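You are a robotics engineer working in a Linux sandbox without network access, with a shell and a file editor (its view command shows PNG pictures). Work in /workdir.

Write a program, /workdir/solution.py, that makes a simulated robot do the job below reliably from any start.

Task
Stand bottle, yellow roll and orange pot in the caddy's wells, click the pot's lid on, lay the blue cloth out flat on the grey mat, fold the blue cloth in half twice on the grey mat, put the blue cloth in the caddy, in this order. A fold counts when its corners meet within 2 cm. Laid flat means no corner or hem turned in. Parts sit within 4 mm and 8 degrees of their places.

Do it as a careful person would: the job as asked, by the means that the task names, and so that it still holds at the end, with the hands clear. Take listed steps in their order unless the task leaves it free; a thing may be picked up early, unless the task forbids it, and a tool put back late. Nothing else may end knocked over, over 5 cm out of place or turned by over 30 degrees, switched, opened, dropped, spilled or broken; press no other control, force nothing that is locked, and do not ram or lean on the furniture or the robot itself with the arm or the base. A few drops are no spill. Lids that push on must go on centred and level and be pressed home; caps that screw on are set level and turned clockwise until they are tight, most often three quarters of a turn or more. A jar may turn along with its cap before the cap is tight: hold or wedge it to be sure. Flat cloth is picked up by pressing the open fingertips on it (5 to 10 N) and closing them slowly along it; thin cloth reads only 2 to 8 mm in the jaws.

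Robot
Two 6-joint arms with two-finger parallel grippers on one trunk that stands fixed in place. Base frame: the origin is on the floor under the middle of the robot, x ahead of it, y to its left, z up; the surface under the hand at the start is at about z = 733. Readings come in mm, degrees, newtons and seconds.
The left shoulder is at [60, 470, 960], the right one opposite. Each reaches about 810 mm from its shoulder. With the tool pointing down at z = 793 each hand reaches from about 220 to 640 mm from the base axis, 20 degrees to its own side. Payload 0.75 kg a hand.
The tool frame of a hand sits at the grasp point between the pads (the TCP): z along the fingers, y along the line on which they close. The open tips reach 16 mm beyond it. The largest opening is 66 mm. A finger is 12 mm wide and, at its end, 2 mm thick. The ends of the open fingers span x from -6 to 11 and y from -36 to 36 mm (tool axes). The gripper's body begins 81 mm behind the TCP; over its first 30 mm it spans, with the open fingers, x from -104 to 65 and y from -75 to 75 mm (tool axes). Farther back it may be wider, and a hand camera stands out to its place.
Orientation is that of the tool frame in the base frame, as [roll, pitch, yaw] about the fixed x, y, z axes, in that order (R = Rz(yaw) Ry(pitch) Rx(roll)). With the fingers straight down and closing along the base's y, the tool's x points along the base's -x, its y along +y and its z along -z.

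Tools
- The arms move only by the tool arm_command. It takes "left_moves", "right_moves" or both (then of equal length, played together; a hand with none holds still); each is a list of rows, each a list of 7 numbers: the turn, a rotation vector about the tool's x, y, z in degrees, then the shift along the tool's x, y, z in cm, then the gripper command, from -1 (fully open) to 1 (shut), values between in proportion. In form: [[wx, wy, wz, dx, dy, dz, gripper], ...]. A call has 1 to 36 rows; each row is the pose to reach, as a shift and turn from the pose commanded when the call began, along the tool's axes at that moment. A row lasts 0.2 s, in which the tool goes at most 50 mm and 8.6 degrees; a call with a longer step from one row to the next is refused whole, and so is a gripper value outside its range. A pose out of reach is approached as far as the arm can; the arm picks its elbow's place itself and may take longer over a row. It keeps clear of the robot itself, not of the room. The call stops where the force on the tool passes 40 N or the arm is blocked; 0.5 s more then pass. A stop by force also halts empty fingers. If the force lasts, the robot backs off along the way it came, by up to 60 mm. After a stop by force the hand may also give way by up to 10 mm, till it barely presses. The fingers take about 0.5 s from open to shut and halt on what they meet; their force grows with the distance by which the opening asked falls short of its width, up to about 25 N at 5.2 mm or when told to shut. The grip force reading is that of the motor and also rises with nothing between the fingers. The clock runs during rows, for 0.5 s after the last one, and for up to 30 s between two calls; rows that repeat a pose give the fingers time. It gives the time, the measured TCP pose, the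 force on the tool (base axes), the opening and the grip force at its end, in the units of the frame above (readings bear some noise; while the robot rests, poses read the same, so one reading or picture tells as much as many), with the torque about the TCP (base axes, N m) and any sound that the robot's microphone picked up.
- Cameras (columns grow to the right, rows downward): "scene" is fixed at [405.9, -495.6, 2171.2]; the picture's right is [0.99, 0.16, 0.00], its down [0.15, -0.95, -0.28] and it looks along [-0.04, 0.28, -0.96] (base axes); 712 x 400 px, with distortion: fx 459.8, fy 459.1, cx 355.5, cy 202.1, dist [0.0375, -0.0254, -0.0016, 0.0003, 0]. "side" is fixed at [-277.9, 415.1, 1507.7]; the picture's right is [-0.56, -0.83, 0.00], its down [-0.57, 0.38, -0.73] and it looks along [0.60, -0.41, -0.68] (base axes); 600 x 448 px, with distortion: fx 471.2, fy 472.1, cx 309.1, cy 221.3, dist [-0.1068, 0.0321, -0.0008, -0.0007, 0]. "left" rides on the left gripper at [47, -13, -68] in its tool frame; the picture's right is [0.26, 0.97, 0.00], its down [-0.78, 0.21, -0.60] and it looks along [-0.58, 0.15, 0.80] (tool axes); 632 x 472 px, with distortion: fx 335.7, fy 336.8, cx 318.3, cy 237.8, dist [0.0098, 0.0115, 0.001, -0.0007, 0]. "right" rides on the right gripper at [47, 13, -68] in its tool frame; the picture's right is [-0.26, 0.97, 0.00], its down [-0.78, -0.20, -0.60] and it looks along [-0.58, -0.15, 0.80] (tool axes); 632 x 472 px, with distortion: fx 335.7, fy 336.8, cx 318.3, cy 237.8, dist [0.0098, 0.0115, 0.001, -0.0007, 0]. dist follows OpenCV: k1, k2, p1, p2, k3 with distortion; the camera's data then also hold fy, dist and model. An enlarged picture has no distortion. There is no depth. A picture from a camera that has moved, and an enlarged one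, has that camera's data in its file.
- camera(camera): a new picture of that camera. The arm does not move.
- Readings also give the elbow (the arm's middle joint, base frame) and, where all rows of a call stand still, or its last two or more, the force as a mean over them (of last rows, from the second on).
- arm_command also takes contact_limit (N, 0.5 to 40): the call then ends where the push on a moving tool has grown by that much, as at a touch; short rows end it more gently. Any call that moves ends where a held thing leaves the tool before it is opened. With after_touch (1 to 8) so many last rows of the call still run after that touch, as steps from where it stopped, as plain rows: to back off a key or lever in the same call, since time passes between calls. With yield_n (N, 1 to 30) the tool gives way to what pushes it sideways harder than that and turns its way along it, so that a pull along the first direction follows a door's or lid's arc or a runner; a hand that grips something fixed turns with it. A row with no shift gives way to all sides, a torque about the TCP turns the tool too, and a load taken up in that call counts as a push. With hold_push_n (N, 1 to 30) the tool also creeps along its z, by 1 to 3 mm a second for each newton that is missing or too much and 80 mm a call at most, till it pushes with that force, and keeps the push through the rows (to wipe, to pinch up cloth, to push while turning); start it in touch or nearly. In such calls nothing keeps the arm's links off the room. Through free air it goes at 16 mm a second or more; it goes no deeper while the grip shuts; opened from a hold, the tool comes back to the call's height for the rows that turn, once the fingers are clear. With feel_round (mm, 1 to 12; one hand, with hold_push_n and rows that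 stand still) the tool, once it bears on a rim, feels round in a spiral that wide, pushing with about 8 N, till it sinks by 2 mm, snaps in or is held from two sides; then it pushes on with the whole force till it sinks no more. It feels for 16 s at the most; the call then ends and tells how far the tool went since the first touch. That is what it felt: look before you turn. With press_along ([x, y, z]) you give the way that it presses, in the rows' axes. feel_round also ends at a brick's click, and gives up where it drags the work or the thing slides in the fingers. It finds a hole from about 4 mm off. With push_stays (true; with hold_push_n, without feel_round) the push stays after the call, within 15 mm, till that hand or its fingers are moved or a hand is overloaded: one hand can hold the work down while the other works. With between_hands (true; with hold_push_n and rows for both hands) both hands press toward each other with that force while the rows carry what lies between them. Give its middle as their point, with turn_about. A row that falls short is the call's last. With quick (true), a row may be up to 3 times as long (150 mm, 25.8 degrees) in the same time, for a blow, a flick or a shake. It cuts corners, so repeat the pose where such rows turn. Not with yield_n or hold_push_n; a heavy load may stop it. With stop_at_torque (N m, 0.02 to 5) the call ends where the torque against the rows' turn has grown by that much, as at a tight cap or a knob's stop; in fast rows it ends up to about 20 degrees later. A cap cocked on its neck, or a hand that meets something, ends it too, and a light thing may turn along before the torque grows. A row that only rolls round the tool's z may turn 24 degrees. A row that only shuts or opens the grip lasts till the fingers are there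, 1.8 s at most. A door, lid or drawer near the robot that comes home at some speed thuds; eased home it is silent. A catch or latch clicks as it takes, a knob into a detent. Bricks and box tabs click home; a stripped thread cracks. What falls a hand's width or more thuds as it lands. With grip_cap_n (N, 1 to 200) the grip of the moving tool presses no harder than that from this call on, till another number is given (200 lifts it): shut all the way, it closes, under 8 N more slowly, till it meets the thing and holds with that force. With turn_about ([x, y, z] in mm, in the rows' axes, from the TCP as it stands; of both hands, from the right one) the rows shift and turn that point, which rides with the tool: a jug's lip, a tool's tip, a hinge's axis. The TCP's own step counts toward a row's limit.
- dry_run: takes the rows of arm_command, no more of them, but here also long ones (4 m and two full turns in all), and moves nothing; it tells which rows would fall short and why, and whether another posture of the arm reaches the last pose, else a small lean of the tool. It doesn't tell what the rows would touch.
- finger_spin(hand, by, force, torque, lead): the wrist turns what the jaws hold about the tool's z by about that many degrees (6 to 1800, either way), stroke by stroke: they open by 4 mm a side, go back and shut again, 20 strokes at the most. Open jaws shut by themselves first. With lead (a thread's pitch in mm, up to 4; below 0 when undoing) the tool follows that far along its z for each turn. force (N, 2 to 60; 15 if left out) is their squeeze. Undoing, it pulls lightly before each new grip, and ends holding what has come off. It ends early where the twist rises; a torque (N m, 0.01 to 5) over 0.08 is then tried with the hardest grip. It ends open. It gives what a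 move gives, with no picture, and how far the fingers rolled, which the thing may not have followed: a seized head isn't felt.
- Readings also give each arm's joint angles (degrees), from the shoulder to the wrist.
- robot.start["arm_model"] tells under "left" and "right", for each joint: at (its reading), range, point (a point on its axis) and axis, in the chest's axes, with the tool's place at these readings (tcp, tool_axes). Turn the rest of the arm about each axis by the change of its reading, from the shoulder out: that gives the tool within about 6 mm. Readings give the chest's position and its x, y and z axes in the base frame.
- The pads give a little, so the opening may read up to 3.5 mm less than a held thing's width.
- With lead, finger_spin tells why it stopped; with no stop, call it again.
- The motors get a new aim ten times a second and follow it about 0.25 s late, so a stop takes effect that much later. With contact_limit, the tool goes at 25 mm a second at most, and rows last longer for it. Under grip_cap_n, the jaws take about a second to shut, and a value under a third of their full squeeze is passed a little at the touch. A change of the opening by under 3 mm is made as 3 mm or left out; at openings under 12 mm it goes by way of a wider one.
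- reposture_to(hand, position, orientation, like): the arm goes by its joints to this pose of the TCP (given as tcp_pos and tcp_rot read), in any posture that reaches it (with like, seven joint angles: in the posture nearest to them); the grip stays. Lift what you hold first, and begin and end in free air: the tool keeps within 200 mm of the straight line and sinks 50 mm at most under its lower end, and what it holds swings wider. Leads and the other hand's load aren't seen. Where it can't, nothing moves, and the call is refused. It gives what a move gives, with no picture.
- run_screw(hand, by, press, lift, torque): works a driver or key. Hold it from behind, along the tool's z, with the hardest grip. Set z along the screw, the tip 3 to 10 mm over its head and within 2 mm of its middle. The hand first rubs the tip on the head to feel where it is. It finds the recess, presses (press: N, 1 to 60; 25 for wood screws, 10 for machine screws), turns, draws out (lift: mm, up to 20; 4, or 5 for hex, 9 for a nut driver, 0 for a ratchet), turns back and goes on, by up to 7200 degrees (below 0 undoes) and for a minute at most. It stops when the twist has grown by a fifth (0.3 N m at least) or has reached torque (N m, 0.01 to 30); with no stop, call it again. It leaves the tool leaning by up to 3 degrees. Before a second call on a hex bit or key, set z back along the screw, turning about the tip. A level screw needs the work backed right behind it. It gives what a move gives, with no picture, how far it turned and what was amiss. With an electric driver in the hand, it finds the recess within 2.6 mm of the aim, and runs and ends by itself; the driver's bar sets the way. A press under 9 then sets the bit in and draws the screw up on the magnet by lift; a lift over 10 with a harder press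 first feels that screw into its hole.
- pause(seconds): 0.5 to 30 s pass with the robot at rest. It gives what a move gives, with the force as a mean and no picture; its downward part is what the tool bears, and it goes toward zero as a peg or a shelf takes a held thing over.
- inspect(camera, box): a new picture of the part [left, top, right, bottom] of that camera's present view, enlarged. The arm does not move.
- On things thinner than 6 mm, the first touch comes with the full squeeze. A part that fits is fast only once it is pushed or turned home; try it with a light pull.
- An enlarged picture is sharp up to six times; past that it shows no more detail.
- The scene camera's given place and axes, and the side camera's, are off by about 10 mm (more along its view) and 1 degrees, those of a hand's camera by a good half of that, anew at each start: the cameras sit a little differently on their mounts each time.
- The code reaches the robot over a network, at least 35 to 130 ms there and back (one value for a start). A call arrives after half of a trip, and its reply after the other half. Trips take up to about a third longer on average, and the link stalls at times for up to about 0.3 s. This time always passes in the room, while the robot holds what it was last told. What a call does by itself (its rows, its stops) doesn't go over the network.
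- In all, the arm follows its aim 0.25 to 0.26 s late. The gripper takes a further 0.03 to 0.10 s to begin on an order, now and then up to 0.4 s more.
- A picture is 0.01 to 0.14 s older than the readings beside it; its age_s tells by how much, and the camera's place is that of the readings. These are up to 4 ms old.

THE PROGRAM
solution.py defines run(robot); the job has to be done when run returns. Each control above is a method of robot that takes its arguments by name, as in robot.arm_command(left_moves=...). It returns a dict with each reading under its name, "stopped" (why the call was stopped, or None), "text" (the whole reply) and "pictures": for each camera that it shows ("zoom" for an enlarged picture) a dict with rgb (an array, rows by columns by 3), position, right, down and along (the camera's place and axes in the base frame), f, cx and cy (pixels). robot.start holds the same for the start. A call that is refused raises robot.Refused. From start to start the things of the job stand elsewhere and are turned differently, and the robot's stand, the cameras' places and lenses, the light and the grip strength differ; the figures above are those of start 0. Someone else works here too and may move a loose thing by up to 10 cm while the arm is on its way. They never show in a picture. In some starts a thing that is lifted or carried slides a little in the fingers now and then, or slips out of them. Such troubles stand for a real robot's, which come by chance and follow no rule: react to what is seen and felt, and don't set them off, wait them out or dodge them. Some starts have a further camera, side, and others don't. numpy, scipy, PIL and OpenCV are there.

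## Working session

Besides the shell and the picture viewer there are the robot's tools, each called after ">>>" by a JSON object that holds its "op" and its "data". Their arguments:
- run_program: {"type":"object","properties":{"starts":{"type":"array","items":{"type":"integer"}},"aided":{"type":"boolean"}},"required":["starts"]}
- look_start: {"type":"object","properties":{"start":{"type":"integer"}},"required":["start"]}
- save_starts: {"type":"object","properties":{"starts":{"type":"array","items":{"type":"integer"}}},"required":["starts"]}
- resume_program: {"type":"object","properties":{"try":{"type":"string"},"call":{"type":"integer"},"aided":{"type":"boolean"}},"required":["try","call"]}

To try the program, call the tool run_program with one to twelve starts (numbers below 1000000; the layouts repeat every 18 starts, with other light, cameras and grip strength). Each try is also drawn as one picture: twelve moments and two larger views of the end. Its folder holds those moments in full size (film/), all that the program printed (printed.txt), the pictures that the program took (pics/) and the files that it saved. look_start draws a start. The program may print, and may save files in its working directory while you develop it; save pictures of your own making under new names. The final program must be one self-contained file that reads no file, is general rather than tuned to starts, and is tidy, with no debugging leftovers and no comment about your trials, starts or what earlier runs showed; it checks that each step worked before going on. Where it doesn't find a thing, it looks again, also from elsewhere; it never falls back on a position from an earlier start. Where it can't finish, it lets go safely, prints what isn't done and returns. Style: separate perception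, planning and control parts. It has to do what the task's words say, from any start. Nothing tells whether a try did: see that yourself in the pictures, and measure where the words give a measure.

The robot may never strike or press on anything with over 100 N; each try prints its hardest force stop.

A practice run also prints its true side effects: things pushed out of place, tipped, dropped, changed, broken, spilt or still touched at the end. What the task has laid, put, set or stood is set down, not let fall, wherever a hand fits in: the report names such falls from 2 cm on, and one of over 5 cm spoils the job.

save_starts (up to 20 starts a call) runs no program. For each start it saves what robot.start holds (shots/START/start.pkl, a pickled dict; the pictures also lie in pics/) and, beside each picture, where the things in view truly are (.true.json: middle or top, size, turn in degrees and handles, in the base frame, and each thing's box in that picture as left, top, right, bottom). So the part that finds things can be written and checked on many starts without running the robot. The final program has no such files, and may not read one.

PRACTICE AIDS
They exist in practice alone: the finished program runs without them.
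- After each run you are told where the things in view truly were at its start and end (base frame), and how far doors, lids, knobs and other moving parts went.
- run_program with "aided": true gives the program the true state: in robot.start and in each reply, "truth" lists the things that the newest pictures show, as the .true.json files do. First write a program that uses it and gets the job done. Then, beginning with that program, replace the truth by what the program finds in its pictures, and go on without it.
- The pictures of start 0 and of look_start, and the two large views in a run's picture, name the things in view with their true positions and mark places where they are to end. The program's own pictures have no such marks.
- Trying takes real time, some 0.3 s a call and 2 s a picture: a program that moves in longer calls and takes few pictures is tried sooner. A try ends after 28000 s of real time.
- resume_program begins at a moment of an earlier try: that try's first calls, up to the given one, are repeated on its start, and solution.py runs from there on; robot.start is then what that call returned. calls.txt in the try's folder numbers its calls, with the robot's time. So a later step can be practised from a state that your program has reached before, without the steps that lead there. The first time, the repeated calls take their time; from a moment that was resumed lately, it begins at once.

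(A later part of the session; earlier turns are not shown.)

```bash
cd /workdir; cat src/30_* src/40_* src/45_*
```

```text
# =============================================================================
# Perception: the cloth's outline
# =============================================================================

CLOTH_SIDE = 293.0
CLOTH_Z = 735.0


class Corner:
    """A point of an outline, with the ways that the outline goes on from it."""

    def __init__(self, point, ahead, behind):
        self.point, self.ahead, self.behind = point, ahead, behind
        self.angle = (bearing(behind) - bearing(ahead)) % 360
        self.inward = heading(bearing(ahead) + self.angle / 2)


class Cloth:
    """The cloth as it shows from above: its outline runs anticlockwise, a point every mm."""

    def __init__(self, outline):
        closed = np.concatenate([outline, outline[:1]])
        gone = np.concatenate([[0], np.cumsum(np.linalg.norm(np.diff(closed, axis=0), axis=1))])
        self.outline = np.stack([np.interp(np.arange(0, gone[-1]), gone, closed[:, k]) for k in (0, 1)], 1)
        moments = cv2.moments(self.outline.astype(np.float32))
        self.area, self.centre = moments["m00"], np.array([moments["m10"], moments["m01"]]) / moments["m00"]

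    def depth(self, xy):
        """How far the point lies inside the outline."""
        return cv2.pointPolygonTest(self.outline.astype(np.float32), (float(xy[0]), float(xy[1])), True)

    def entry(self, xy, way, margin):
        """The point on the line through xy that lies by the margin behind where the line enters the cloth."""
        steps = np.arange(-25.0, 40.0)
        inside = [self.depth(xy + step * way) > 0 for step in steps]
        return xy + (steps[np.argmax(inside)] + margin) * way if any(inside) else xy

    def corner_at(self, index, span=30):
        near = self.outline[(index + np.arange(-span, span + 1)) % len(self.outline)]
        return Corner(near[span], unit(near[-span // 2:].mean(0) - near[span]), unit(near[:span // 2].mean(0) - near[span]))

    def corners(self, widest=135.0, span=22):
        """The outline's points, sharpest first."""
        ahead, behind = (np.roll(self.outline, shift, 0) - self.outline for shift in (-span, span))
        angles = np.degrees(np.arctan2(*behind.T[::-1]) - np.arctan2(*ahead.T[::-1])) % 360
        angles = ndimage.gaussian_filter1d(angles, 1.5, mode="wrap")
        sharpest = (angles == ndimage.minimum_filter1d(angles, span + 1, mode="wrap")) & (angles < widest)
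        return sorted((self.corner_at(index) for index in np.flatnonzero(sharpest)), key=lambda corner: corner.angle)


def find_cloth(view, low, high, z=CLOTH_Z):
    """The largest blue patch of the part of the plan, or None."""
    image = balanced(view)
    tint = (image[..., 2] - image[..., 0]) / (image[..., 2] + 0.04) * (colour_field(view, "blue") > 0.3)
    plan, grid = plan_image(view, tint, low, high, 1.0, z)
    patches, count = ndimage.label(ndimage.binary_opening(plan > 0.36, iterations=2))
    sizes = np.bincount(patches.ravel(), minlength=2)[1:]
    if sizes.max() < 0.08 * CLOTH_SIDE ** 2:
        return None
    patch = ndimage.binary_dilation(patches == sizes.argmax() + 1, iterations=3, mask=plan > 0.36)
    fine = cv2.resize(cv2.GaussianBlur(patch.astype(np.float32), (0, 0), 1.0), None, fx=3, fy=3)
    contours = cv2.findContours((fine > 0.45).astype(np.uint8), cv2.RETR_EXTERNAL, cv2.CHAIN_APPROX_NONE)[0]
    outline = grid[0, 0] + (max(contours, key=len)[:, 0, ::-1] - 1) / 3
    outline = ndimage.gaussian_filter1d(outline, 2.0, axis=0, mode="wrap")
    return Cloth(outline if cv2.contourArea(outline.astype(np.float32), True) > 0 else outline[::-1])


# =============================================================================
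# Planning: room for the hands
# =============================================================================

WALL_BEYOND_MAT = 35.0
# The gripper's body, the box on its front, its camera and the wrist, in tool axes.
HAND_BOXES = np.array([((-104, 65), (-75, 75), (-111, -81)), ((-126, -70), (-30, 30), (-150, -95)),
                       ((35, 75), (-30, 30), (-81, -56)), ((-45, 45), (-45, 45), (-230, -111))], float)
HAND_BODY = np.concatenate([box_points(*box, 30) for box in HAND_BOXES])


def finger_points(opening):
    return np.array([[x, side * (opening / 2 + y), z] for side in (1, -1)
                     for z, x0, x1, y0, y1 in FINGER_SECTIONS for x in (x0, x1) for y in (y0, y1)])


def room_between(poses):
    """The gap between the bodies of two hands."""
    points = np.concatenate([apply(inverse(a) @ b, HAND_BODY) for a, b in itertools.permutations(poses)])[:, None]
    return np.linalg.norm(points - np.clip(points, HAND_BOXES[..., 0], HAND_BOXES[..., 1]), axis=2).min()


class Obstacles:
    """What stands on the table, as upright posts (x, y, radius, top), and the wall behind it."""

    def __init__(self, mat, posts=()):
        self.mat, self.posts = mat, np.array([(0, 0, 0, 0), *posts], float)

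    def clearance(self, points):
        beside = np.linalg.norm(points[:, None, :2] - self.posts[:, :2], axis=2) - self.posts[:, 2]
        wall = MAT_SIDE / 2 + WALL_BEYOND_MAT - self.mat.local(points)[:, 0]
        return min(np.maximum(beside, points[:, 2:] - self.posts[:, 3]).min(), wall.min())

    def hand_clearance(self, pose, opening):
        body = apply(pose, HAND_BODY)
        return min(self.clearance(np.concatenate([body, apply(pose, finger_points(opening))])),
                   body[:, 2].min() - MAT_Z)

    def top(self, xy, radius):
        """The highest thing within the radius of each point of the plan."""
        near = np.linalg.norm(xy[..., None, :] - self.posts[:, :2], axis=-1) < self.posts[:, 2] + radius
        return np.where(near, self.posts[:, 3], MAT_Z).max(-1, initial=MAT_Z)

    def low_way(self, start, goal, radius, leg=45.0):
        """Stops on a way from start to goal that passes over as little as it can, at the heights to clear."""
        share = np.linspace(0, 1, 17)[:, None]
        vias = np.concatenate([[[(start + goal[:2]) / 2]], plan_grid((270, -460), (620, 470), 25).reshape(-1, 1, 2)])
        ways = np.concatenate([start + share[:-1] * (vias - start), vias + share * (goal[:2] - vias)], 1)
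        steps = np.linalg.norm(np.diff(ways, axis=1, prepend=ways[:, :1]), axis=2)
        ends = np.minimum(np.linalg.norm(ways - start, axis=2), np.linalg.norm(ways - goal[:2], axis=2))
        tops = np.array([self.top(way, radius + np.minimum(3 + 0.5 * end, 22)[:, None]) for way, end in zip(ways, ends)])
        best = (steps * (1 + (tops - MAT_Z) / 6)).sum(1).argmin()
        gone, tops = np.cumsum(steps[best]), tops[best]
        tops[-1] = max(tops[-1], goal[2])
        stops = np.linspace(0, gone[-1], 2 + int(gone[-1] / leg))
        return np.array([[*(np.interp(stop, gone, ways[best, :, k]) for k in (0, 1)),
                          tops[np.abs(gone - stop) < stops[1] + 5].max()] for stop in stops])

    def free_spot(self, near, radius):
        """The nearest place of the plan where a part stands clear of all else, wholly on the mat or wholly off it."""
        spots = (near + plan_grid((-200, -200), (201, 201), 8)).reshape(-1, 2)
        local = self.mat.local(spots)
        free = (self.top(spots, radius + 30) == MAT_Z) & (np.abs(np.abs(local).max(1) - MAT_SIDE / 2) > radius + 4)
        free &= (spots[:, 0] > 275) & (local[:, 0] < 120) & (np.abs(local[:, 1]) < 430)
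        return spots[(np.linalg.norm(spots - near, axis=1) + 1000 * ~free).argmin()]

    def raised(self, pose, opening, room=8.0):
        """The hand's pose, lifted till the hand clears what stands on the table."""
        wanted = min(room, self.hand_clearance(shifted(pose, 150 * UP), opening) - 0.1)
        while self.hand_clearance(pose, opening) < wanted:
            pose = shifted(pose, 5 * UP)
        return pose


def within_reach(arm, pose, slack=8.0):
    """The pose, drawn towards the shoulder if the arm is too short for it."""
    lack = slack - arm.kinematics.slack(pose)
    return shifted(pose, -max(lack, 0.0) * unit(arm.kinematics.shoulder_to_wrist(pose)))


# =============================================================================
# Planning: taking and placing the round parts
# =============================================================================

def part_opening(part):
    return min(part.grip_width + 24.0, FULL_OPENING)


def grasp_pose(part, pose, yaw, lean):
    """The hand's pose on the part, leaning by so many degrees along its yaw."""
    hand = hand_pose(apply(pose, part.grip_height * UP), yaw, lean * heading(yaw))
    return shifted(hand, -hand[:3, :3] @ PADS)


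def best_yaw(arm, part, foot, lean, obstacles, opening, facing):
    """The cost and the yaw of the roomiest hold on the part standing at foot."""
    azimuth, best = arm.kinematics.azimuth(foot), (np.inf, None)
    for yaw in azimuth + np.arange(-150.0, 151.0, 10.0):
        pose = grasp_pose(part, frame(foot), yaw, lean)
        if arm.kinematics.reaches(pose) and arm.kinematics.reaches(shifted(pose, 40 * UP), 4):
            room = obstacles.hand_clearance(pose, opening)
            cost = 0.4 * max(0.0, 17 - room) ** 2 + 0.03 * abs(yaw - azimuth) + 0.08 * abs(wrap(yaw - facing))
            if room > 2 and cost < best[0]:
                best = (cost, yaw)
    return best


def plan_transfer(arm, part, foot, goal, obstacles, facing=None):
    """The hand's yaw for taking the part, its lean, and its yaw at the goal; None if the arm can't do it."""
    best, broadside = (np.inf, None), bearing(goal - foot) + 90
    for lean in (0, 6, 12, 18, 25, 32):
        if lean < best[0]:
            taking = best_yaw(arm, part, foot, lean, obstacles, part_opening(part), broadside)
            placing = best_yaw(arm, part, goal, lean, obstacles, part.grip_width + 10,
                               broadside if facing is None else facing)
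            if lean + taking[0] + placing[0] < best[0]:
                best = (lean + taking[0] + placing[0], (taking[1], lean, placing[1]))
    return best[1]


def plan_righting(arm, part, pose, obstacles):
    """Yaw and lean for taking a lying part, half way to the lean that will stand it up; None if the arm can't."""
    along = bearing(pose[:2, 2])
    for yaw, lean in ((along, -38), (along + 180, 38), (along, -28), (along + 180, 28)):
        hand = grasp_pose(part, pose, yaw, lean)
        if arm.kinematics.reaches(hand) and obstacles.hand_clearance(hand, part_opening(part)) > 0:
            return yaw, lean, None
    return None


def relay_spot(mat, obstacles):
    """A free place on the mat that both arms reach."""
    spots = np.array([mat.point(x, y) for x, y in plan_grid((-140, -140), (0, 141), 10).reshape(-1, 2)])
    spots = spots[obstacles.top(spots, 75) == MAT_Z]
    if not len(spots):
        raise Failure("there is no room on the mat to pass a part from hand to hand")
    return at_height(spots[np.linalg.norm(spots - [335, 0], axis=1).argmin()], MAT_Z)


class Hold:
    """A part in a hand."""

    def __init__(self, arm, part, pose):
        self.arm, self.part, self.grip = arm, part, inverse(arm.pose) @ pose
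        self.first_grip = self.grip

    @property
    def pose(self):
        return self.arm.pose @ self.grip

    @property
    def foot(self):
        return self.pose[:3, 3]

    @property
    def lost(self):
        return self.arm.opening < 0.4 * self.part.grip_width

    @property
    def loose(self):
        """Whether the part has slid or swung too far to be trusted."""
        swung = math.degrees(math.acos(min(1.0, self.grip[:3, 2] @ self.first_grip[:3, 2])))
        at_pads = [apply(inverse(grip), PADS) for grip in (self.grip, self.first_grip)]
        return swung > 12 or norm(at_pads[0][:2]) > 6 or abs(at_pads[0][2] - at_pads[1][2]) > 8

    def hand_for(self, foot, yaw):
        """The hand's pose that has the part upright with its foot at the point."""
        axes = hand_pose(foot, yaw)[:3, :3]
        axes = swing(axes @ self.grip[:3, 2], UP) @ axes
        return frame(foot - axes @ self.grip[:3, 3], axes)


def righting_yaw(hold, spot, obstacles):
    """The yaw nearest to the present one at which the hand can stand its part on the spot."""
    arm = hold.arm
    now = yaw_and_lean(arm.aim)[0]
    for turn in sorted(range(-180, 180, 10), key=abs):
        pose = hold.hand_for(spot, now + turn)
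        if arm.kinematics.reaches(pose) and obstacles.hand_clearance(pose, arm.opening + 20) > 4:
            return now + turn
    return now


# =============================================================================
# Planning: holds on the cloth
# =============================================================================

NEAREST_HAND = 268.0


def tips_pose(tips, yaw, lean):
    pose = hand_pose(tips, yaw, lean)
    return shifted(pose, -pose[:3, :3] @ TIPS)


def holding_pose(arm, tips, yaw, lean=(0.0, 0.0)):
    """The hand with its tips at the point, leaning out as far as the arm needs."""
    outward = heading(arm.kinematics.azimuth(tips))
    for more in range(0, 91, 2):
        pose = tips_pose(tips, yaw, lean + more * outward)
        if arm.kinematics.reaches(pose, 14):
            return pose
    return within_reach(arm, tips_pose(tips, yaw, lean + 60 * outward))


class Pinch:
    """Open fingertips on the cloth: the inner one stays on the anchor while the outer one closes on it."""

    def __init__(self, arm, anchor, inward, opening, yaw, lean, roll=0.0):
        self.arm, self.anchor, self.inward, self.opening, self.yaw = arm, anchor, inward, opening, yaw
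        self.lean = lean * heading(yaw) + roll * inward
        self.pose = self.pose_at(opening)

    def pose_at(self, opening, z=CLOTH_Z):
        return tips_pose(at_height(self.anchor - self.inward * opening / 2, z), self.yaw, self.lean)


def plan_pinch(arm, anchor, inward, opening, facing, obstacles, roll=0.0, least_lean=0):
    """The cost and the most upright pinch that the arm can make there, facing that way if it can."""
    best = (np.inf, None)
    for yaw in (bearing(inward) + 90, bearing(inward) - 90):
        for lean in sorted(range(-36, 40, 3), key=lambda lean: abs(lean - least_lean)):
            cost = 0.5 * abs(lean - least_lean) + 0.25 * abs(wrap(yaw - facing))
            if cost >= best[0]:
                break
            pinch = Pinch(arm, anchor, inward, opening, yaw, lean, roll)
            poses = (pinch.pose_at(opening, CLOTH_Z - 6), pinch.pose_at(0, CLOTH_Z - 6), pinch.pose_at(opening, CLOTH_Z + 40))
            if all(arm.kinematics.reaches(pose, 12) for pose in poses) \
                    and obstacles.hand_clearance(pinch.pose, opening) > 6:
                best = (cost, pinch)
    return best


def plan_corner_pinch(arm, cloth, point, along, across, obstacles, margin=6.0, opening=32.0):
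    """The cost and a pinch by a corner whose sides run along and across, its jaws as nearly along as may be."""
    best = (np.inf, None)
    for turn in range(0, 91, 15):
        inward = math.cos(math.radians(turn)) * across + math.sin(math.radians(turn)) * along
        outer = point + (margin + 10 * math.cos(math.radians(turn))) * along \
            + (margin + 10 * math.sin(math.radians(turn))) * across
        outer = cloth.entry(outer, inward, margin)
        facing = bearing(math.cos(math.radians(turn)) * along - math.sin(math.radians(turn)) * across)
        cost, pinch = plan_pinch(arm, outer + opening * inward, inward, opening, facing, obstacles, least_lean=9)
        if cost + 0.3 * turn < best[0]:
            best = (cost + 0.3 * turn, pinch)
    return best


class Bar:
    """The line between two hands that hold the cloth, and how each is turned against it."""

    def __init__(self, pinches):
        left, right = (pinch.anchor for pinch in pinches)
        self.middle, self.length, self.yaw = (left + right) / 2, norm(right - left), bearing(right - left)
        self.turns = {pinch.arm: wrap(pinch.yaw - self.yaw) for pinch in pinches}

    def poses(self, middle, z, length, yaw=-90.0, lean=(0.0, 0.0)):
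        return {arm: holding_pose(arm, at_height(middle - arm.side * length / 2 * heading(yaw), z), yaw + turn,
                                  arm.side * 12.0 * heading(yaw) + lean)
                for arm, turn in self.turns.items()}


def ways_through(stops):
    """Each arm's poses, from stops that give a pose for each arm."""
    return {arm: [stop[arm] for stop in stops] for arm in stops[0]}
```

```bash
cd /workdir; cat src/50_* src/80_*
```

```text
# =============================================================================
# Control: arms and cameras
# =============================================================================

class Arm:
    """What is known of one arm: its model, its last readings and what it was last told."""

    def __init__(self, name, start):
        self.name, self.side = name, 1 if name == "left" else -1
        chest = frame(start["chest position"], np.array(start["chest axes"], float).T)
        self.kinematics = Kinematics(start["arm_model"][name], chest)
        self.read(start)
        self.start_afresh(self.read_pose)
        self.aim_opening = min(self.opening, FULL_OPENING)
        self.mount = inverse(self.read_pose) @ given_pose(start["pictures"][name])

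    def read(self, reply):
        axes = Rotation.from_euler("xyz", reply[self.name + "_tcp_rot"], degrees=True).as_matrix()
        self.read_pose = frame(reply[self.name + "_tcp_pos"], axes)
        self.joints = np.array(reply[self.name + "_joint angles"], float)[Kinematics.JOINTS]
        self.opening = float(reply[self.name + "_gripper_width"])
        self.force = np.array(reply.get(self.name + "_mean force", reply[self.name + "_wrist_force"]), float)

    @property
    def pose(self):
        return self.kinematics.true_pose(self.read_pose, self.joints)

    @property
    def position(self):
        return self.pose[:3, 3]

    @property
    def tips(self):
        return apply(self.pose, TIPS)

    def start_afresh(self, command):
        """The motors have been given a new aim by something else than rows."""
        self.command, self.aim = command, self.pose
        self.drive, self.bias = np.zeros(6), np.zeros(6)

    def next_command(self, pose):
        """The command that takes the tool on to the pose, each joint led by what friction holds it back."""
        solve = self.kinematics.solve
        self.drive = np.clip(self.drive + wrap(solve(pose) - solve(self.aim)) / 0.12, -1, 1)
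        self.aim = pose
        lever = norm(self.kinematics.shoulder_to_wrist(pose)[:2])
        friction = np.array([0.24, 0.08 + 0.001 * lever, 0.3, 0.12, 0.04, 0.26])
        return self.kinematics.motor_pose(pose, self.drive * friction + self.bias)

    def learn_sag(self):
        """In free air, what the tool lacks of its aim is added to the commands to come."""
        error = wrap(self.kinematics.solve(self.aim) - self.kinematics.solve(self.pose))
        self.bias, self.aim = np.clip(self.bias + error, -2.5, 2.5), self.pose

    def between(self, start, end, share):
        """A pose on the straight way, turning the way that keeps the wrist within its range."""
        (yaw0, lean0), (yaw1, lean1) = yaw_and_lean(start), yaw_and_lean(end)
        yaw0, yaw1 = (self.unwound(yaw, pose) for yaw, pose in ((yaw0, start), (yaw1, end)))
        return hand_pose(start[:3, 3] + share * (end[:3, 3] - start[:3, 3]),
                         yaw0 + share * (yaw1 - yaw0), lean0 + share * (lean1 - lean0))

    def unwound(self, yaw, pose):
        azimuth = self.kinematics.azimuth(pose[:3, 3] - self.kinematics.hand * pose[:3, 2])
        return azimuth + wrap(yaw - azimuth)


class Rig:
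    """The robot's controls, in true poses of the base frame."""

    ROWS = 36

    def __init__(self, robot):
        self.robot = robot
        self.left, self.right = Arm("left", robot.start), Arm("right", robot.start)
        self.arms = (self.left, self.right)
        self.fixed_views = {name: View(picture) for name, picture in robot.start["pictures"].items()
                            if name in ("scene", "side")}
        self.heard = ""

    def other(self, arm):
        return self.right if arm is self.left else self.left

    def _take(self, reply):
        self.reply = reply
        self.heard += " ".join(line for line in reply["text"].lower().splitlines() if line.startswith("heard"))
        for arm in self.arms:
            arm.read(reply)
        return reply

    def play(self, tracks, pressing=False, **options):
        """Play rows of (pose, opening) for each arm; False if the robot cut them short."""
        rows = self._within_row_limits({arm: [(arm.next_command(pose), opening) for pose, opening in track]
                                        for arm, track in tracks.items()})
        for first in range(0, len(next(iter(rows.values()))), self.ROWS):
            moves = {}
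            for arm, commands in rows.items():
                part = commands[first:first + self.ROWS]
                moves[arm.name + "_moves"] = [self._row(arm.command, *row) for row in part]
                arm.command, arm.aim_opening = part[-1]
            reply = self._take(self.robot.arm_command(**moves, **options))
            if reply["stopped"] or "out of reach" in reply["text"]:
                for arm in tracks:
                    arm.start_afresh(arm.read_pose)
                return False
        for arm in tracks:
            if "hold_push_n" in options:
                arm.start_afresh(arm.read_pose)
            elif not pressing:
                arm.learn_sag()
        return True

    @staticmethod
    def _within_row_limits(rows):
        short = {arm: [] for arm in rows}
        for k in range(len(next(iter(rows.values())))):
            steps = {arm: (rows[arm][k - 1][0] if k else arm.command, *rows[arm][k]) for arm in rows}
            count = max(1, math.ceil(max(max(np.divide(pose_gap(a, b), (48.0, 8.3))) for a, b, _ in steps.values())))
            for arm, (a, b, opening) in steps.items():
                short[arm] += [(blend(a, b, (n + 1) / count), opening) for n in range(count)]
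        return short

    def reposture(self, arm, pose):
        """Go to the pose by the joints, ending elbow up with the wrist unflipped."""
        command = arm.kinematics.motor_pose(pose)
        like = np.insert(arm.kinematics.solve(pose), 2, 0.0)
        angles = Rotation.from_matrix(command[:3, :3]).as_euler("xyz", degrees=True)
        self._take(self.robot.reposture_to(hand=arm.name, position=command[:3, 3].tolist(),
                                           orientation=angles.tolist(), like=like.tolist()))
        arm.start_afresh(command)

    @staticmethod
    def _row(origin, command, opening):
        step = inverse(origin) @ command
        grip = float(np.clip(1 - 2 * opening / FULL_OPENING, -1, 1))
        return [*map(float, rotation_vector(step[:3, :3])), *map(float, step[:3, 3] / 10), grip]

    def move(self, ways, speed=200.0, opening=None, rest=0, **options):
        """Move arms together along straight lines through equally many poses each."""
        ways = {arm: [arm.aim] + (way if isinstance(way, list) else [way]) for arm, way in ways.items()}
        tracks = {arm: [] for arm in ways}
        for leg in range(len(next(iter(ways.values()))) - 1):
            rows = 0
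            for arm, way in ways.items():
                start, end = way[leg], way[leg + 1]
                quarters = [arm.between(start, end, share) for share in np.linspace(0, 1, 5)]
                distance, angle = 4 * np.max([pose_gap(a, b) for a, b in zip(quarters, quarters[1:])], 0)
                rows = max(rows, math.ceil(distance / (0.2 * speed) - 1e-6), math.ceil(angle / 7.0 - 1e-3))
            for arm, way in ways.items():
                width = arm.aim_opening if opening is None else opening
                tracks[arm] += [(arm.between(way[leg], way[leg + 1], (k + 1) / rows), width) for k in range(rows)]
        for arm, way in ways.items():
            tracks[arm] += [(way[-1], arm.aim_opening if opening is None else opening)] * (rest + (not tracks[arm]))
        return self.play(tracks, **options)

    def settle(self, goals, tolerance=1.0, tries=4):
        """Work off what friction and sag leave between the tools and their goals."""
        for _ in range(tries):
            ways = {arm: goal for arm, goal in goals.items()
                    if max(np.divide(pose_gap(arm.pose, goal), (1.0, 0.6))) > tolerance}
            if not ways or not self.move(ways, speed=60, rest=2):
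                break

    def go(self, arm, way, tolerance=None, **options):
        done = self.move({arm: way}, **options)
        if done and tolerance:
            self.settle({arm: way[-1] if isinstance(way, list) else way}, tolerance)
        return done

    def travel(self, goals, height=905.0, **options):
        """Take the tools to their goals over the top of all that stands on the table."""
        ways = {}
        for arm, goal in goals.items():
            ends = [within_reach(arm, shifted(pose, UP * max(0.0, height - pose[2, 3]))) for pose in (arm.aim, goal)]
            ways[arm] = ends + [goal]
        return self.move(ways, **options)

    def set_opening(self, arms, opening, rows=1, **options):
        """Bring the jaws to the opening, over so many rows."""
        return self.play({arm: [(arm.aim, width) for width in np.linspace(arm.aim_opening, opening, rows + 1)[1:]]
                          for arm in arms}, **options)

    def pause(self, seconds):
        self._take(self.robot.pause(seconds=seconds))

    def hand_view(self, arm):
        view = View(self.robot.camera(camera=arm.name)["pictures"][arm.name], arm.pose @ arm.mount)
        hide_fingers(view, arm.pose, arm.opening)
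        return view

    def glimpse(self, arm):
        picture = self.robot.camera(camera=arm.name)["pictures"][arm.name]
        return Glimpse(View(picture), arm.read_pose, arm.joints, arm.opening)

    def overview(self, camera="scene"):
        return View(self.robot.camera(camera=camera)["pictures"][camera], self.fixed_views[camera].pose)

    def close_up(self, points, camera="scene"):
        """An enlarged picture from a fixed camera of the part that holds the points."""
        whole = self.fixed_views[camera]
        pixels = whole.project(points)
        low = np.clip(pixels.min(0) - 3, 0, whole.size - 20)
        high = np.clip(pixels.max(0) + 3, low + 20, whole.size)
        reply = self.robot.inspect(camera=camera, box=[int(v) for v in (*low, *high)])
        return View(reply["pictures"]["zoom"], whole.pose)


# =============================================================================
# Control: holding the cloth
# =============================================================================

class ClothHands:
    """Pinching, stretching and letting go of the cloth."""

    PRESS = 8.0

    def __init__(self, rig):
        self.rig = rig

    @staticmethod
    def holds(arm):
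        return arm.aim_opening < 1 and arm.opening > 0.8

    def _pinch(self, pinches, travel_height):
        rig = self.rig
        rig.travel({p.arm: p.pose_at(p.opening, CLOTH_Z + 40) for p in pinches}, height=travel_height,
                   opening=pinches[0].opening)
        rig.settle({p.arm: p.pose_at(p.opening, CLOTH_Z + 16) for p in pinches}, 1.5)
        rig.move({p.arm: p.pose_at(p.opening, CLOTH_Z + 5) for p in pinches}, speed=40, pressing=True)
        rig.play({p.arm: [(p.arm.aim, p.opening)] * 8 for p in pinches}, hold_push_n=self.PRESS)
        for rows in (9, 4, 4):
            tracks = {p.arm: [(shifted(p.arm.aim, at_height(p.inward * (p.arm.opening - width) / 2, 0)), width)
                              for width in np.linspace(p.arm.opening, 0, rows + 1)[1:]] for p in pinches}
            if rig.play(tracks, hold_push_n=self.PRESS):
                break
        rig.move({p.arm: p.pose_at(0, CLOTH_Z + 18) for p in pinches}, speed=60, opening=0, rest=1)

    def pinch(self, pinches):
        self._pinch(pinches, 880.0)
        return all(self.holds(p.arm) for p in pinches)

    def stretch(self, bar, middle, z, longest):
        """Draw the hands apart till the cloth holds them back; the length that keeps it just taut."""
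        rig, step = self.rig, 7.0
        length, reached = bar.length, None
        while length < longest:
            length += step
            rig.move(bar.poses(middle, z, length), speed=60, rest=1, pressing=True)
            before, reached = reached, norm(rig.left.tips - rig.right.tips)
            if before is not None and reached - before < 0.45 * step:
                return reached + 1.0
        return length

    def release(self, arms, away, opening=26.0):
        """Open so that the fingers sweep the held hem outwards, then lift them off."""
        away = at_height(away, 0)
        steps = [(width / 2, 0, width) for width in (8, 16, opening, opening)]
        steps += [(opening / 2 + out, up, opening) for out, up in ((8, 2), (14, 14), (14, 45))]
        self.rig.play({arm: [(within_reach(arm, shifted(arm.aim, out * away + up * UP)), width)
                             for out, up, width in steps] for arm in arms}, pressing=True)
```

```bash
cd /workdir; cat src/60_* src/70_*
```

```text
# =============================================================================
# Control: getting ready
# =============================================================================

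def park_pose(arm):
    """Folded back over the robot's own stand, out of the fixed cameras' way."""
    return hand_pose([150.0, arm.side * 215.0, 1010.0], -arm.side * 75.0)


def park(rig, arms=None):
    goals = {arm: park_pose(arm) for arm in arms or rig.arms if pose_gap(arm.aim, park_pose(arm))[0] > 30}
    if goals:
        rig.travel(goals)


def gauge_poses(arm, mat):
    """Poses, as varied as the work's, from which the hand's camera sees the mat's edges."""
    poses = []
    for x, y, z, yaw, lean, towards in ((-150, 150, 985, 0, 0, 0), (-70, 200, 930, -75, 5, 0),
                                        (-30, 120, 880, -115, 25, -20), (-10, 40, 950, 0, 30, 10),
                                        (-90, 10, 900, 75, 15, -20), (-140, 60, 850, 35, 0, 0)):
        position = at_height(mat.point(x, arm.side * y), z)
        azimuth = arm.kinematics.azimuth(position)
        pose = hand_pose(position, azimuth + arm.side * yaw, lean * heading(azimuth + arm.side * towards))
        while arm.kinematics.slack(pose) < 25:
            pose = shifted(pose, at_height(-10 * heading(azimuth), 0))
        poses.append(pose)
    return poses


def calibrate(rig):
    """Find the mat, and gauge both arms and the fixed cameras on it."""
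    park(rig)
    mat = find_mat(rig.overview())
    if mat is None:
        raise Failure("the grey mat was not found")
    gauges = []
    for arm in rig.arms:
        glimpses = []
        for pose in gauge_poses(arm, mat):
            rig.go(arm, pose, speed=200, opening=FULL_OPENING, rest=2)
            glimpses.append(rig.glimpse(arm))
        park(rig, [arm])
        gauges.append(ArmGauge(arm.kinematics, arm.mount, glimpses))
    mounts, mat, shares = fit_arms(gauges, mat)
    if min(shares) < 0.5:
        raise Failure("the arms could not be gauged on the mat")
    for arm, mount in zip(rig.arms, mounts):
        arm.mount, arm.aim = mount, arm.pose
    for camera, whole in list(rig.fixed_views.items()):
        view = rig.close_up(np.concatenate([mat.corners + d for d in at_height(rectangle(35, 35), 0)]), camera)
        rough = find_mat(view)
        fit = rough and fit_fixed_camera(view, rough, 40.0)
        if fit:
            whole.pose = mat.pose @ inverse(fit[1].pose) @ fit[0]
        elif camera == "scene":
            raise Failure("the scene camera could not be gauged on the mat")
        else:
            del rig.fixed_views[camera]
    return mat


# =============================================================================
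# Control: keeping track of the table
# =============================================================================

class Table:
    """Where the things were last seen."""

    def __init__(self, rig, mat):
        self.rig, self.mat = rig, mat
        self.caddy, self.parts, self.cloth_posts = None, {}, []
        far = mat.centre[0] + MAT_SIDE / 2 + WALL_BEYOND_MAT
        self.zones = [((220, mat.centre[1] + y0), (far, mat.centre[1] + y1))
                      for y0, y1 in ((120, 500), (-220, 200), (-620, -140))]

    @property
    def stowed(self):
        return self.caddy.stowed if self.caddy else []

    def floor(self, xy):
        return np.where(self.caddy.covers(xy), FLOOR_Z, self.mat.floor(xy))

    def zone_view(self, zone, camera):
        (x0, y0), (x1, y1) = zone
        return self.rig.close_up(box_points((x0, x1), (y0, y1), (TABLE_Z, 830), 1000), camera)

    def survey(self):
        """With the arms out of the way, find the caddy, the parts that are in it and the others."""
        park(self.rig)
        views, self.parts = [], {}
        for camera in self.rig.fixed_views:
            views += [(self.zone_view(zone, camera), zone) for zone in self.zones]
            if camera == "scene":
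                self._note_caddy(views)
                self.note_cloth(*views[0])
            unsure = [part for part in self.stowed if find_seated(views[2][0], part, self.caddy.seat(part)) is None]
            for part in PARTS:
                if part not in self.parts and (part not in self.stowed or part in unsure):
                    self._note_part(part, views[-3:])
            if all(part in self.parts or part in self.stowed for part in PARTS):
                break

    def _note_caddy(self, views):
        for view, zone in views[::-1]:
            caddy = find_caddy(view, *zone, self.stowed)
            if caddy:
                self.caddy = caddy
                return
        raise Failure("the caddy was not found")

    def _note_part(self, part, views):
        def best(lying):
            finds = [find_part(view, part, (low[0], max(low[1], self.mat.centre[1] - 490)), high, self.floor, lying)
                     for view, (low, high) in views]
            return max(finds, key=lambda find: find[0])

        share, pose = best(False)
        if share < 0.75 and part is not LID:
            share, pose = max((share, pose), best(True), key=lambda find: find[0])
        if share > SEEN:
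            if norm((pose[:3, 3] - self.caddy.seat(part))[:2]) < 8 and part is not LID:
                self.stowed.extend({part} - set(self.stowed))
            elif part not in self.stowed or (share > 0.7 and norm((pose[:3, 3] - self.caddy.seat(part))[:2]) > 45):
                self.parts[part] = pose
                self.caddy.stowed = [other for other in self.stowed if other is not part]

    def note_cloth(self, view, zone):
        blue, grid = plan_image(view, colour_field(view, "blue"), *zone, 5.0, 745.0)
        cloth = ndimage.binary_opening(blue > 0.5, iterations=4)
        self.cloth_posts = [(*xy, 20, 790) for xy in grid[::4, ::4][cloth[::4, ::4]]]

    def obstacles(self, without=None):
        walls = Outline.polygon(TRAY_CENTRE + rectangle(TRAY_HALF, TRAY_HALF), 0, 18).points
        posts = self.cloth_posts + [(*self.caddy.point(xy)[:2], 7, RIM_Z) for xy in walls]
        for part in PARTS:
            posts.append((*self.caddy.seat(part)[:2], part.radius + 4, RIM_Z))
            pose = frame(self.caddy.seat(part)) if part in self.stowed else self.parts.get(part)
            if part is not without and pose is not None:
                top = part.hull(pose)[:, 2].max()
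                posts += [(*apply(pose, UP * z)[:2], part.radius, top) for z in np.linspace(0, part.height, 4)]
        return Obstacles(self.mat, posts)

    def refit_caddy(self, view, hold):
        """Take the caddy's place from a hand camera's picture; False if that doesn't show it there."""
        for part in self.stowed:
            view.hide(part.hull(frame(self.caddy.seat(part))), margin=4)
        view.hide(hold.part.hull(hold.pose), margin=2)
        caddy, share = self.caddy.fitted(view, least_seen=0.12)
        if share > 0.45:
            self.caddy = caddy
        return share > 0.45

    def caddy_stayed(self):
        """Whether a fixed camera shows the caddy where it was, though an arm may hide some of it."""
        for camera in self.rig.fixed_views:
            caddy, share = self.caddy.fitted(self.zone_view(self.zones[2], camera))
            if share > 0.3 and norm(caddy.seat(POT) - self.caddy.seat(POT)) < 5:
                return True
        return False


# =============================================================================
# Control: putting the round parts in the caddy
# =============================================================================

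class Mishap(Exception):
    """Something isn't where it was, or has left the hand: look again and go on from there."""


class Stower:
    """Brings the round parts to the caddy: the left hand passes them over the mat to the right one."""

    TRIES = 12
    CARRY_HEIGHT = 14.0

    def __init__(self, rig, table):
        self.rig, self.table = rig, table

    def stow(self, part):
        table = self.table
        for _ in range(self.TRIES):
            if part in table.stowed:
                return
            try:
                if part in table.parts:
                    self._advance(part, table.parts[part])
            except Mishap as mishap:
                print(f"{mishap}; looking again")
            table.survey()
        if part not in table.stowed:
            raise Failure(f"the {part.name} could not be put in its place")

    def _advance(self, part, pose):
        """Take the part one stage further."""
        rig, table = self.rig, self.table
        obstacles, seat = table.obstacles(part), table.caddy.seat(part)
        facing = bearing(table.caddy.point((0, 40)) - seat)
        arms = (rig.right, rig.left) if table.mat.local(pose[:2, 3])[1] < 100 else (rig.left, rig.right)
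        for arm in arms:
            goal = seat if arm is rig.right else relay_spot(table.mat, obstacles)

            def planner(pose):
                if tilt(pose) > 45:
                    return plan_righting(arm, part, pose, obstacles)
                return plan_transfer(arm, part, pose[:3, 3], goal, obstacles, facing if arm is rig.right else None)

            if planner(pose):
                hold, yaw = self._take(arm, part, pose, planner)
                if yaw is None:
                    self._put_aside(hold, "lay on its side")
                elif arm is rig.left:
                    self._carry(hold, goal, yaw)
                    self._set_down(hold, goal, yaw)
                else:
                    self._insert(hold, yaw)
                return
        raise Mishap(f"neither hand reaches the {part.name}")

    @staticmethod
    def _depth(part):
        return 7.0 if part is LID else RIM_Z - FLOOR_Z

    def _take(self, arm, part, pose, planner):
        """Look at the part from just above it, then grip it; returns the hold and the hand's yaw for the goal."""
        rig, table, lying, plan = self.rig, self.table, tilt(pose) > 45, None
        over = 14 + (part.radius if lying else part.height - part.grip_height)
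        for _ in range(6):
            if plan is None:
                plan = planner(pose)
                if plan is None:
                    raise Mishap(f"the {part.name} is out of this hand's reach")
                hover = shifted(grasp_pose(part, pose, *plan[:2]), (over + 24) * UP)
                rig.travel({arm: within_reach(arm, hover)}, opening=part_opening(part), rest=2)
            share, seen = find_part(rig.hand_view(arm), part, pose[:2, 3] - 130, pose[:2, 3] + 130, table.floor, lying)
            if share < SEEN:
                raise Mishap(f"the {part.name} is no longer where it was")
            moved = max(norm(apply(seen, z * UP)[:2] - apply(pose, z * UP)[:2]) for z in (0, part.height))
            pose = frame(at_height(seen[:2, 3], table.floor(seen[:2, 3]) + lying * part.radius), seen[:3, :3])
            grasp = grasp_pose(part, pose, *plan[:2])
            if moved > 12:
                plan = None
            elif moved < 2.5 and pose_gap(arm.pose, shifted(grasp, over * UP))[0] < 4:
                break
            else:
                rig.go(arm, shifted(grasp, over * UP), tolerance=1.5, speed=80, rest=1)
        else:
            raise Mishap(f"the hand could not be brought over the {part.name}")
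        if not rig.go(arm, shifted(grasp, 8 * UP), speed=80, contact_limit=14):
            raise Mishap(f"the fingers met something beside the {part.name}")
        rig.go(arm, grasp, speed=40, rest=1)
        rig.set_opening([arm], part.grip_width + 4, rows=2)
        rig.set_opening([arm], 0, pressing=True)
        if abs(arm.opening - part.grip_width) > 5:
            rig.set_opening([arm], part_opening(part))
            raise Mishap(f"the {part.name} was missed")
        grip = inverse(arm.pose) @ pose
        grip[1, 3] -= apply(grip, part.grip_height * UP)[1]
        return Hold(arm, part, arm.pose @ grip), plan[2]

    def _check(self, hold):
        if hold.lost:
            self._let_go(hold, FULL_OPENING)
            raise Mishap(f"the {hold.part.name} has slipped out of the hand")

    def _look_at(self, hold):
        """A picture from the hand, which also tells how the part now sits in it."""
        self._check(hold)
        view = self.rig.hand_view(hold.arm)
        pose = find_held(view, hold.part, hold.arm.pose, [hold.arm.pose @ hold.first_grip, hold.pose])
        if pose is not None:
            hold.grip = inverse(hold.arm.pose) @ pose
        return view

    def _watch(self, hold):
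        view = self._look_at(hold)
        if hold.loose:
            self._put_aside(hold, "slid in the fingers")
        return view

    def _carry(self, hold, goal, yaw):
        """Carry the part low, round what stands in the way and watching it, till it hangs over the goal."""
        arm, part = hold.arm, hold.part
        obstacles = self.table.obstacles(part)
        start_yaw = arm.unwound(yaw_and_lean(arm.pose)[0], arm.pose)
        way = obstacles.low_way(hold.foot[:2], goal, part.radius) + UP * self.CARRY_HEIGHT
        yaws = start_yaw + (yaw - start_yaw) * np.maximum(np.linspace(-1.5, 1, len(way)), 0)
        hands = [hold.hand_for(foot, turn) for foot, turn in zip(way, yaws)]
        rises = [max(obstacles.raised(pose, arm.opening)[2, 3] - pose[2, 3]
                     for pose in (arm.between(a, b, share) for share in (0, 0.33, 0.67, 1)))
                 for a, b in zip(hands, hands[1:])]
        for k, (foot, turn) in enumerate(zip(way, yaws)):
            foot = foot + UP * max(rises[max(k - 1, 0):k + 1])
            self.rig.go(arm, within_reach(arm, hold.hand_for(foot, turn), 3), speed=120)
            view = self._watch(hold)
            if goal[2] > RIM_Z - 1 and norm(foot[:2] - goal[:2]) < 120:
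                self.table.refit_caddy(view, hold)

    def _put_aside(self, hold, trouble):
        """Right the part and stand it on the nearest free spot, to look round and grip it anew."""
        arm, part = hold.arm, hold.part
        obstacles = self.table.obstacles(part)
        self._look_at(hold)
        here = apply(hold.pose, part.grip_height * UP)[:2]
        spot = obstacles.free_spot(here, part.radius)
        spot = at_height(spot, self.table.floor(spot))
        top = obstacles.top(np.linspace(here, spot[:2], 9), part.radius + 5).max() + self.CARRY_HEIGHT
        yaw = righting_yaw(hold, spot, obstacles)
        over = hold.hand_for(at_height(spot, top), yaw)
        level = max(over[2, 3], arm.position[2] + top - part.hull(hold.pose)[:, 2].min())
        way = [obstacles.raised(frame(at_height(pose[:2, 3], level), pose[:3, :3]), arm.opening)
               for pose in (arm.between(arm.aim, over, share) for share in np.linspace(0, 1, 4))]
        self.rig.go(arm, [within_reach(arm, pose, 3) for pose in way], speed=80, rest=1)
        self._set_down(hold, spot, yaw)
        raise Mishap(f"the {part.name} {trouble} and was set down")

    def _set_down(self, hold, spot, yaw):
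        for _ in range(3):
            self.rig.go(hold.arm, hold.hand_for(spot + 7 * UP, yaw), speed=50, rest=1)
            self._look_at(hold)
            if tilt(hold.pose) < 3 and hold.foot[2] > spot[2] + 2:
                break
        self.rig.go(hold.arm, hold.hand_for(spot - 2 * UP, yaw), speed=25, rest=1, pressing=True)
        self._check(hold)
        self._let_go(hold, part_opening(hold.part) + 8 * hold.loose)

    def _let_go(self, hold, opening):
        arm, part = hold.arm, hold.part
        self.rig.play({arm: [(arm.aim, width) for width in (arm.opening, arm.opening + 6, opening)]}, pressing=True)
        clear = shifted(arm.pose, UP * max(10.0, part.hull(hold.pose)[:, 2].max() + 16 - arm.tips[2]))
        self.rig.go(arm, within_reach(arm, clear, 3), speed=60, rest=1)

    def _align(self, hold, yaw):
        """Bring the part's foot over the mouth of its place, seeing both in one picture."""
        for _ in range(3):
            if not self.table.refit_caddy(self._watch(hold), hold) and not self.table.caddy_stayed():
                self._put_aside(hold, "has no caddy under it")
            mouth = self.table.caddy.seat(hold.part) + UP * (self._depth(hold.part) + 5)
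            if norm((hold.foot - mouth)[:2]) < 1.5 and abs(hold.foot[2] - mouth[2]) < 2.5 and tilt(hold.pose) < 1.5:
                break
            self.rig.go(hold.arm, hold.hand_for(mouth, yaw), tolerance=1.2, speed=40, rest=1)

    def _feed(self, hold, yaw):
        """Lower the part by small steps, steering against its drift; whether it has gone into the mouth."""
        seat, depth, lead = self.table.caddy.seat(hold.part), self._depth(hold.part), np.zeros(3)
        for below in range(-2, 13, 2):
            self.rig.go(hold.arm, hold.hand_for(seat + lead + UP * (depth - below), yaw), speed=20, rest=1, pressing=True)
            self._check(hold)
            if hold.foot[2] < seat[2] + depth - (2.5 if hold.part is LID else 6):
                return True
            if hold.arm.force[2] > 12:
                break
            lead[:2] += 0.7 * (seat - hold.foot)[:2]
        return False

    def _press_home(self, hold):
        """Push the part straight down; whether it has come to its seat, the lid with a snap."""
        rig, arm, seat = self.rig, hold.arm, self.table.caddy.seat(hold.part)
        home = shifted(arm.aim, UP * (seat[2] - apply(arm.aim, hold.grip[:3, 3])[2]))
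        for beyond in (3, 7, 12, 18, 25, 33) if hold.part is LID else (3, 8):
            free = rig.go(arm, shifted(home, -beyond * UP), speed=25, rest=2, pressing=True)
            done = "snap" in rig.heard or "click" in rig.heard if hold.part is LID else hold.foot[2] < seat[2] + 2.5
            if done or not free or arm.force[2] > 30:
                break
        rig.go(arm, shifted(home, UP * (arm.position[2] - home[2, 3] - 1)), speed=50, pressing=True)
        return done or (hold.part is LID and hold.foot[2] < seat[2] + 1.5)

    def _insert(self, hold, yaw):
        rig, table, arm, part = self.rig, self.table, hold.arm, hold.part
        if not table.caddy_stayed():
            self._let_go(hold, part_opening(part))
            raise Mishap("the caddy is no longer where it was")
        self._carry(hold, table.caddy.seat(part) + UP * self._depth(part), yaw)
        for _ in range(6):
            self._align(hold, yaw)
            rig.heard = ""
            if self._feed(hold, yaw) and self._press_home(hold):
                self._let_go(hold, part.grip_width + 10)
                table.stowed.append(part)
                return
            above = table.caddy.seat(part)[2] + self._depth(part) + 8
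            rig.go(arm, shifted(arm.aim, UP * (above - apply(arm.aim, hold.grip[:3, 3])[2])), speed=40, rest=1)
        self._put_aside(hold, "would not go in")
```

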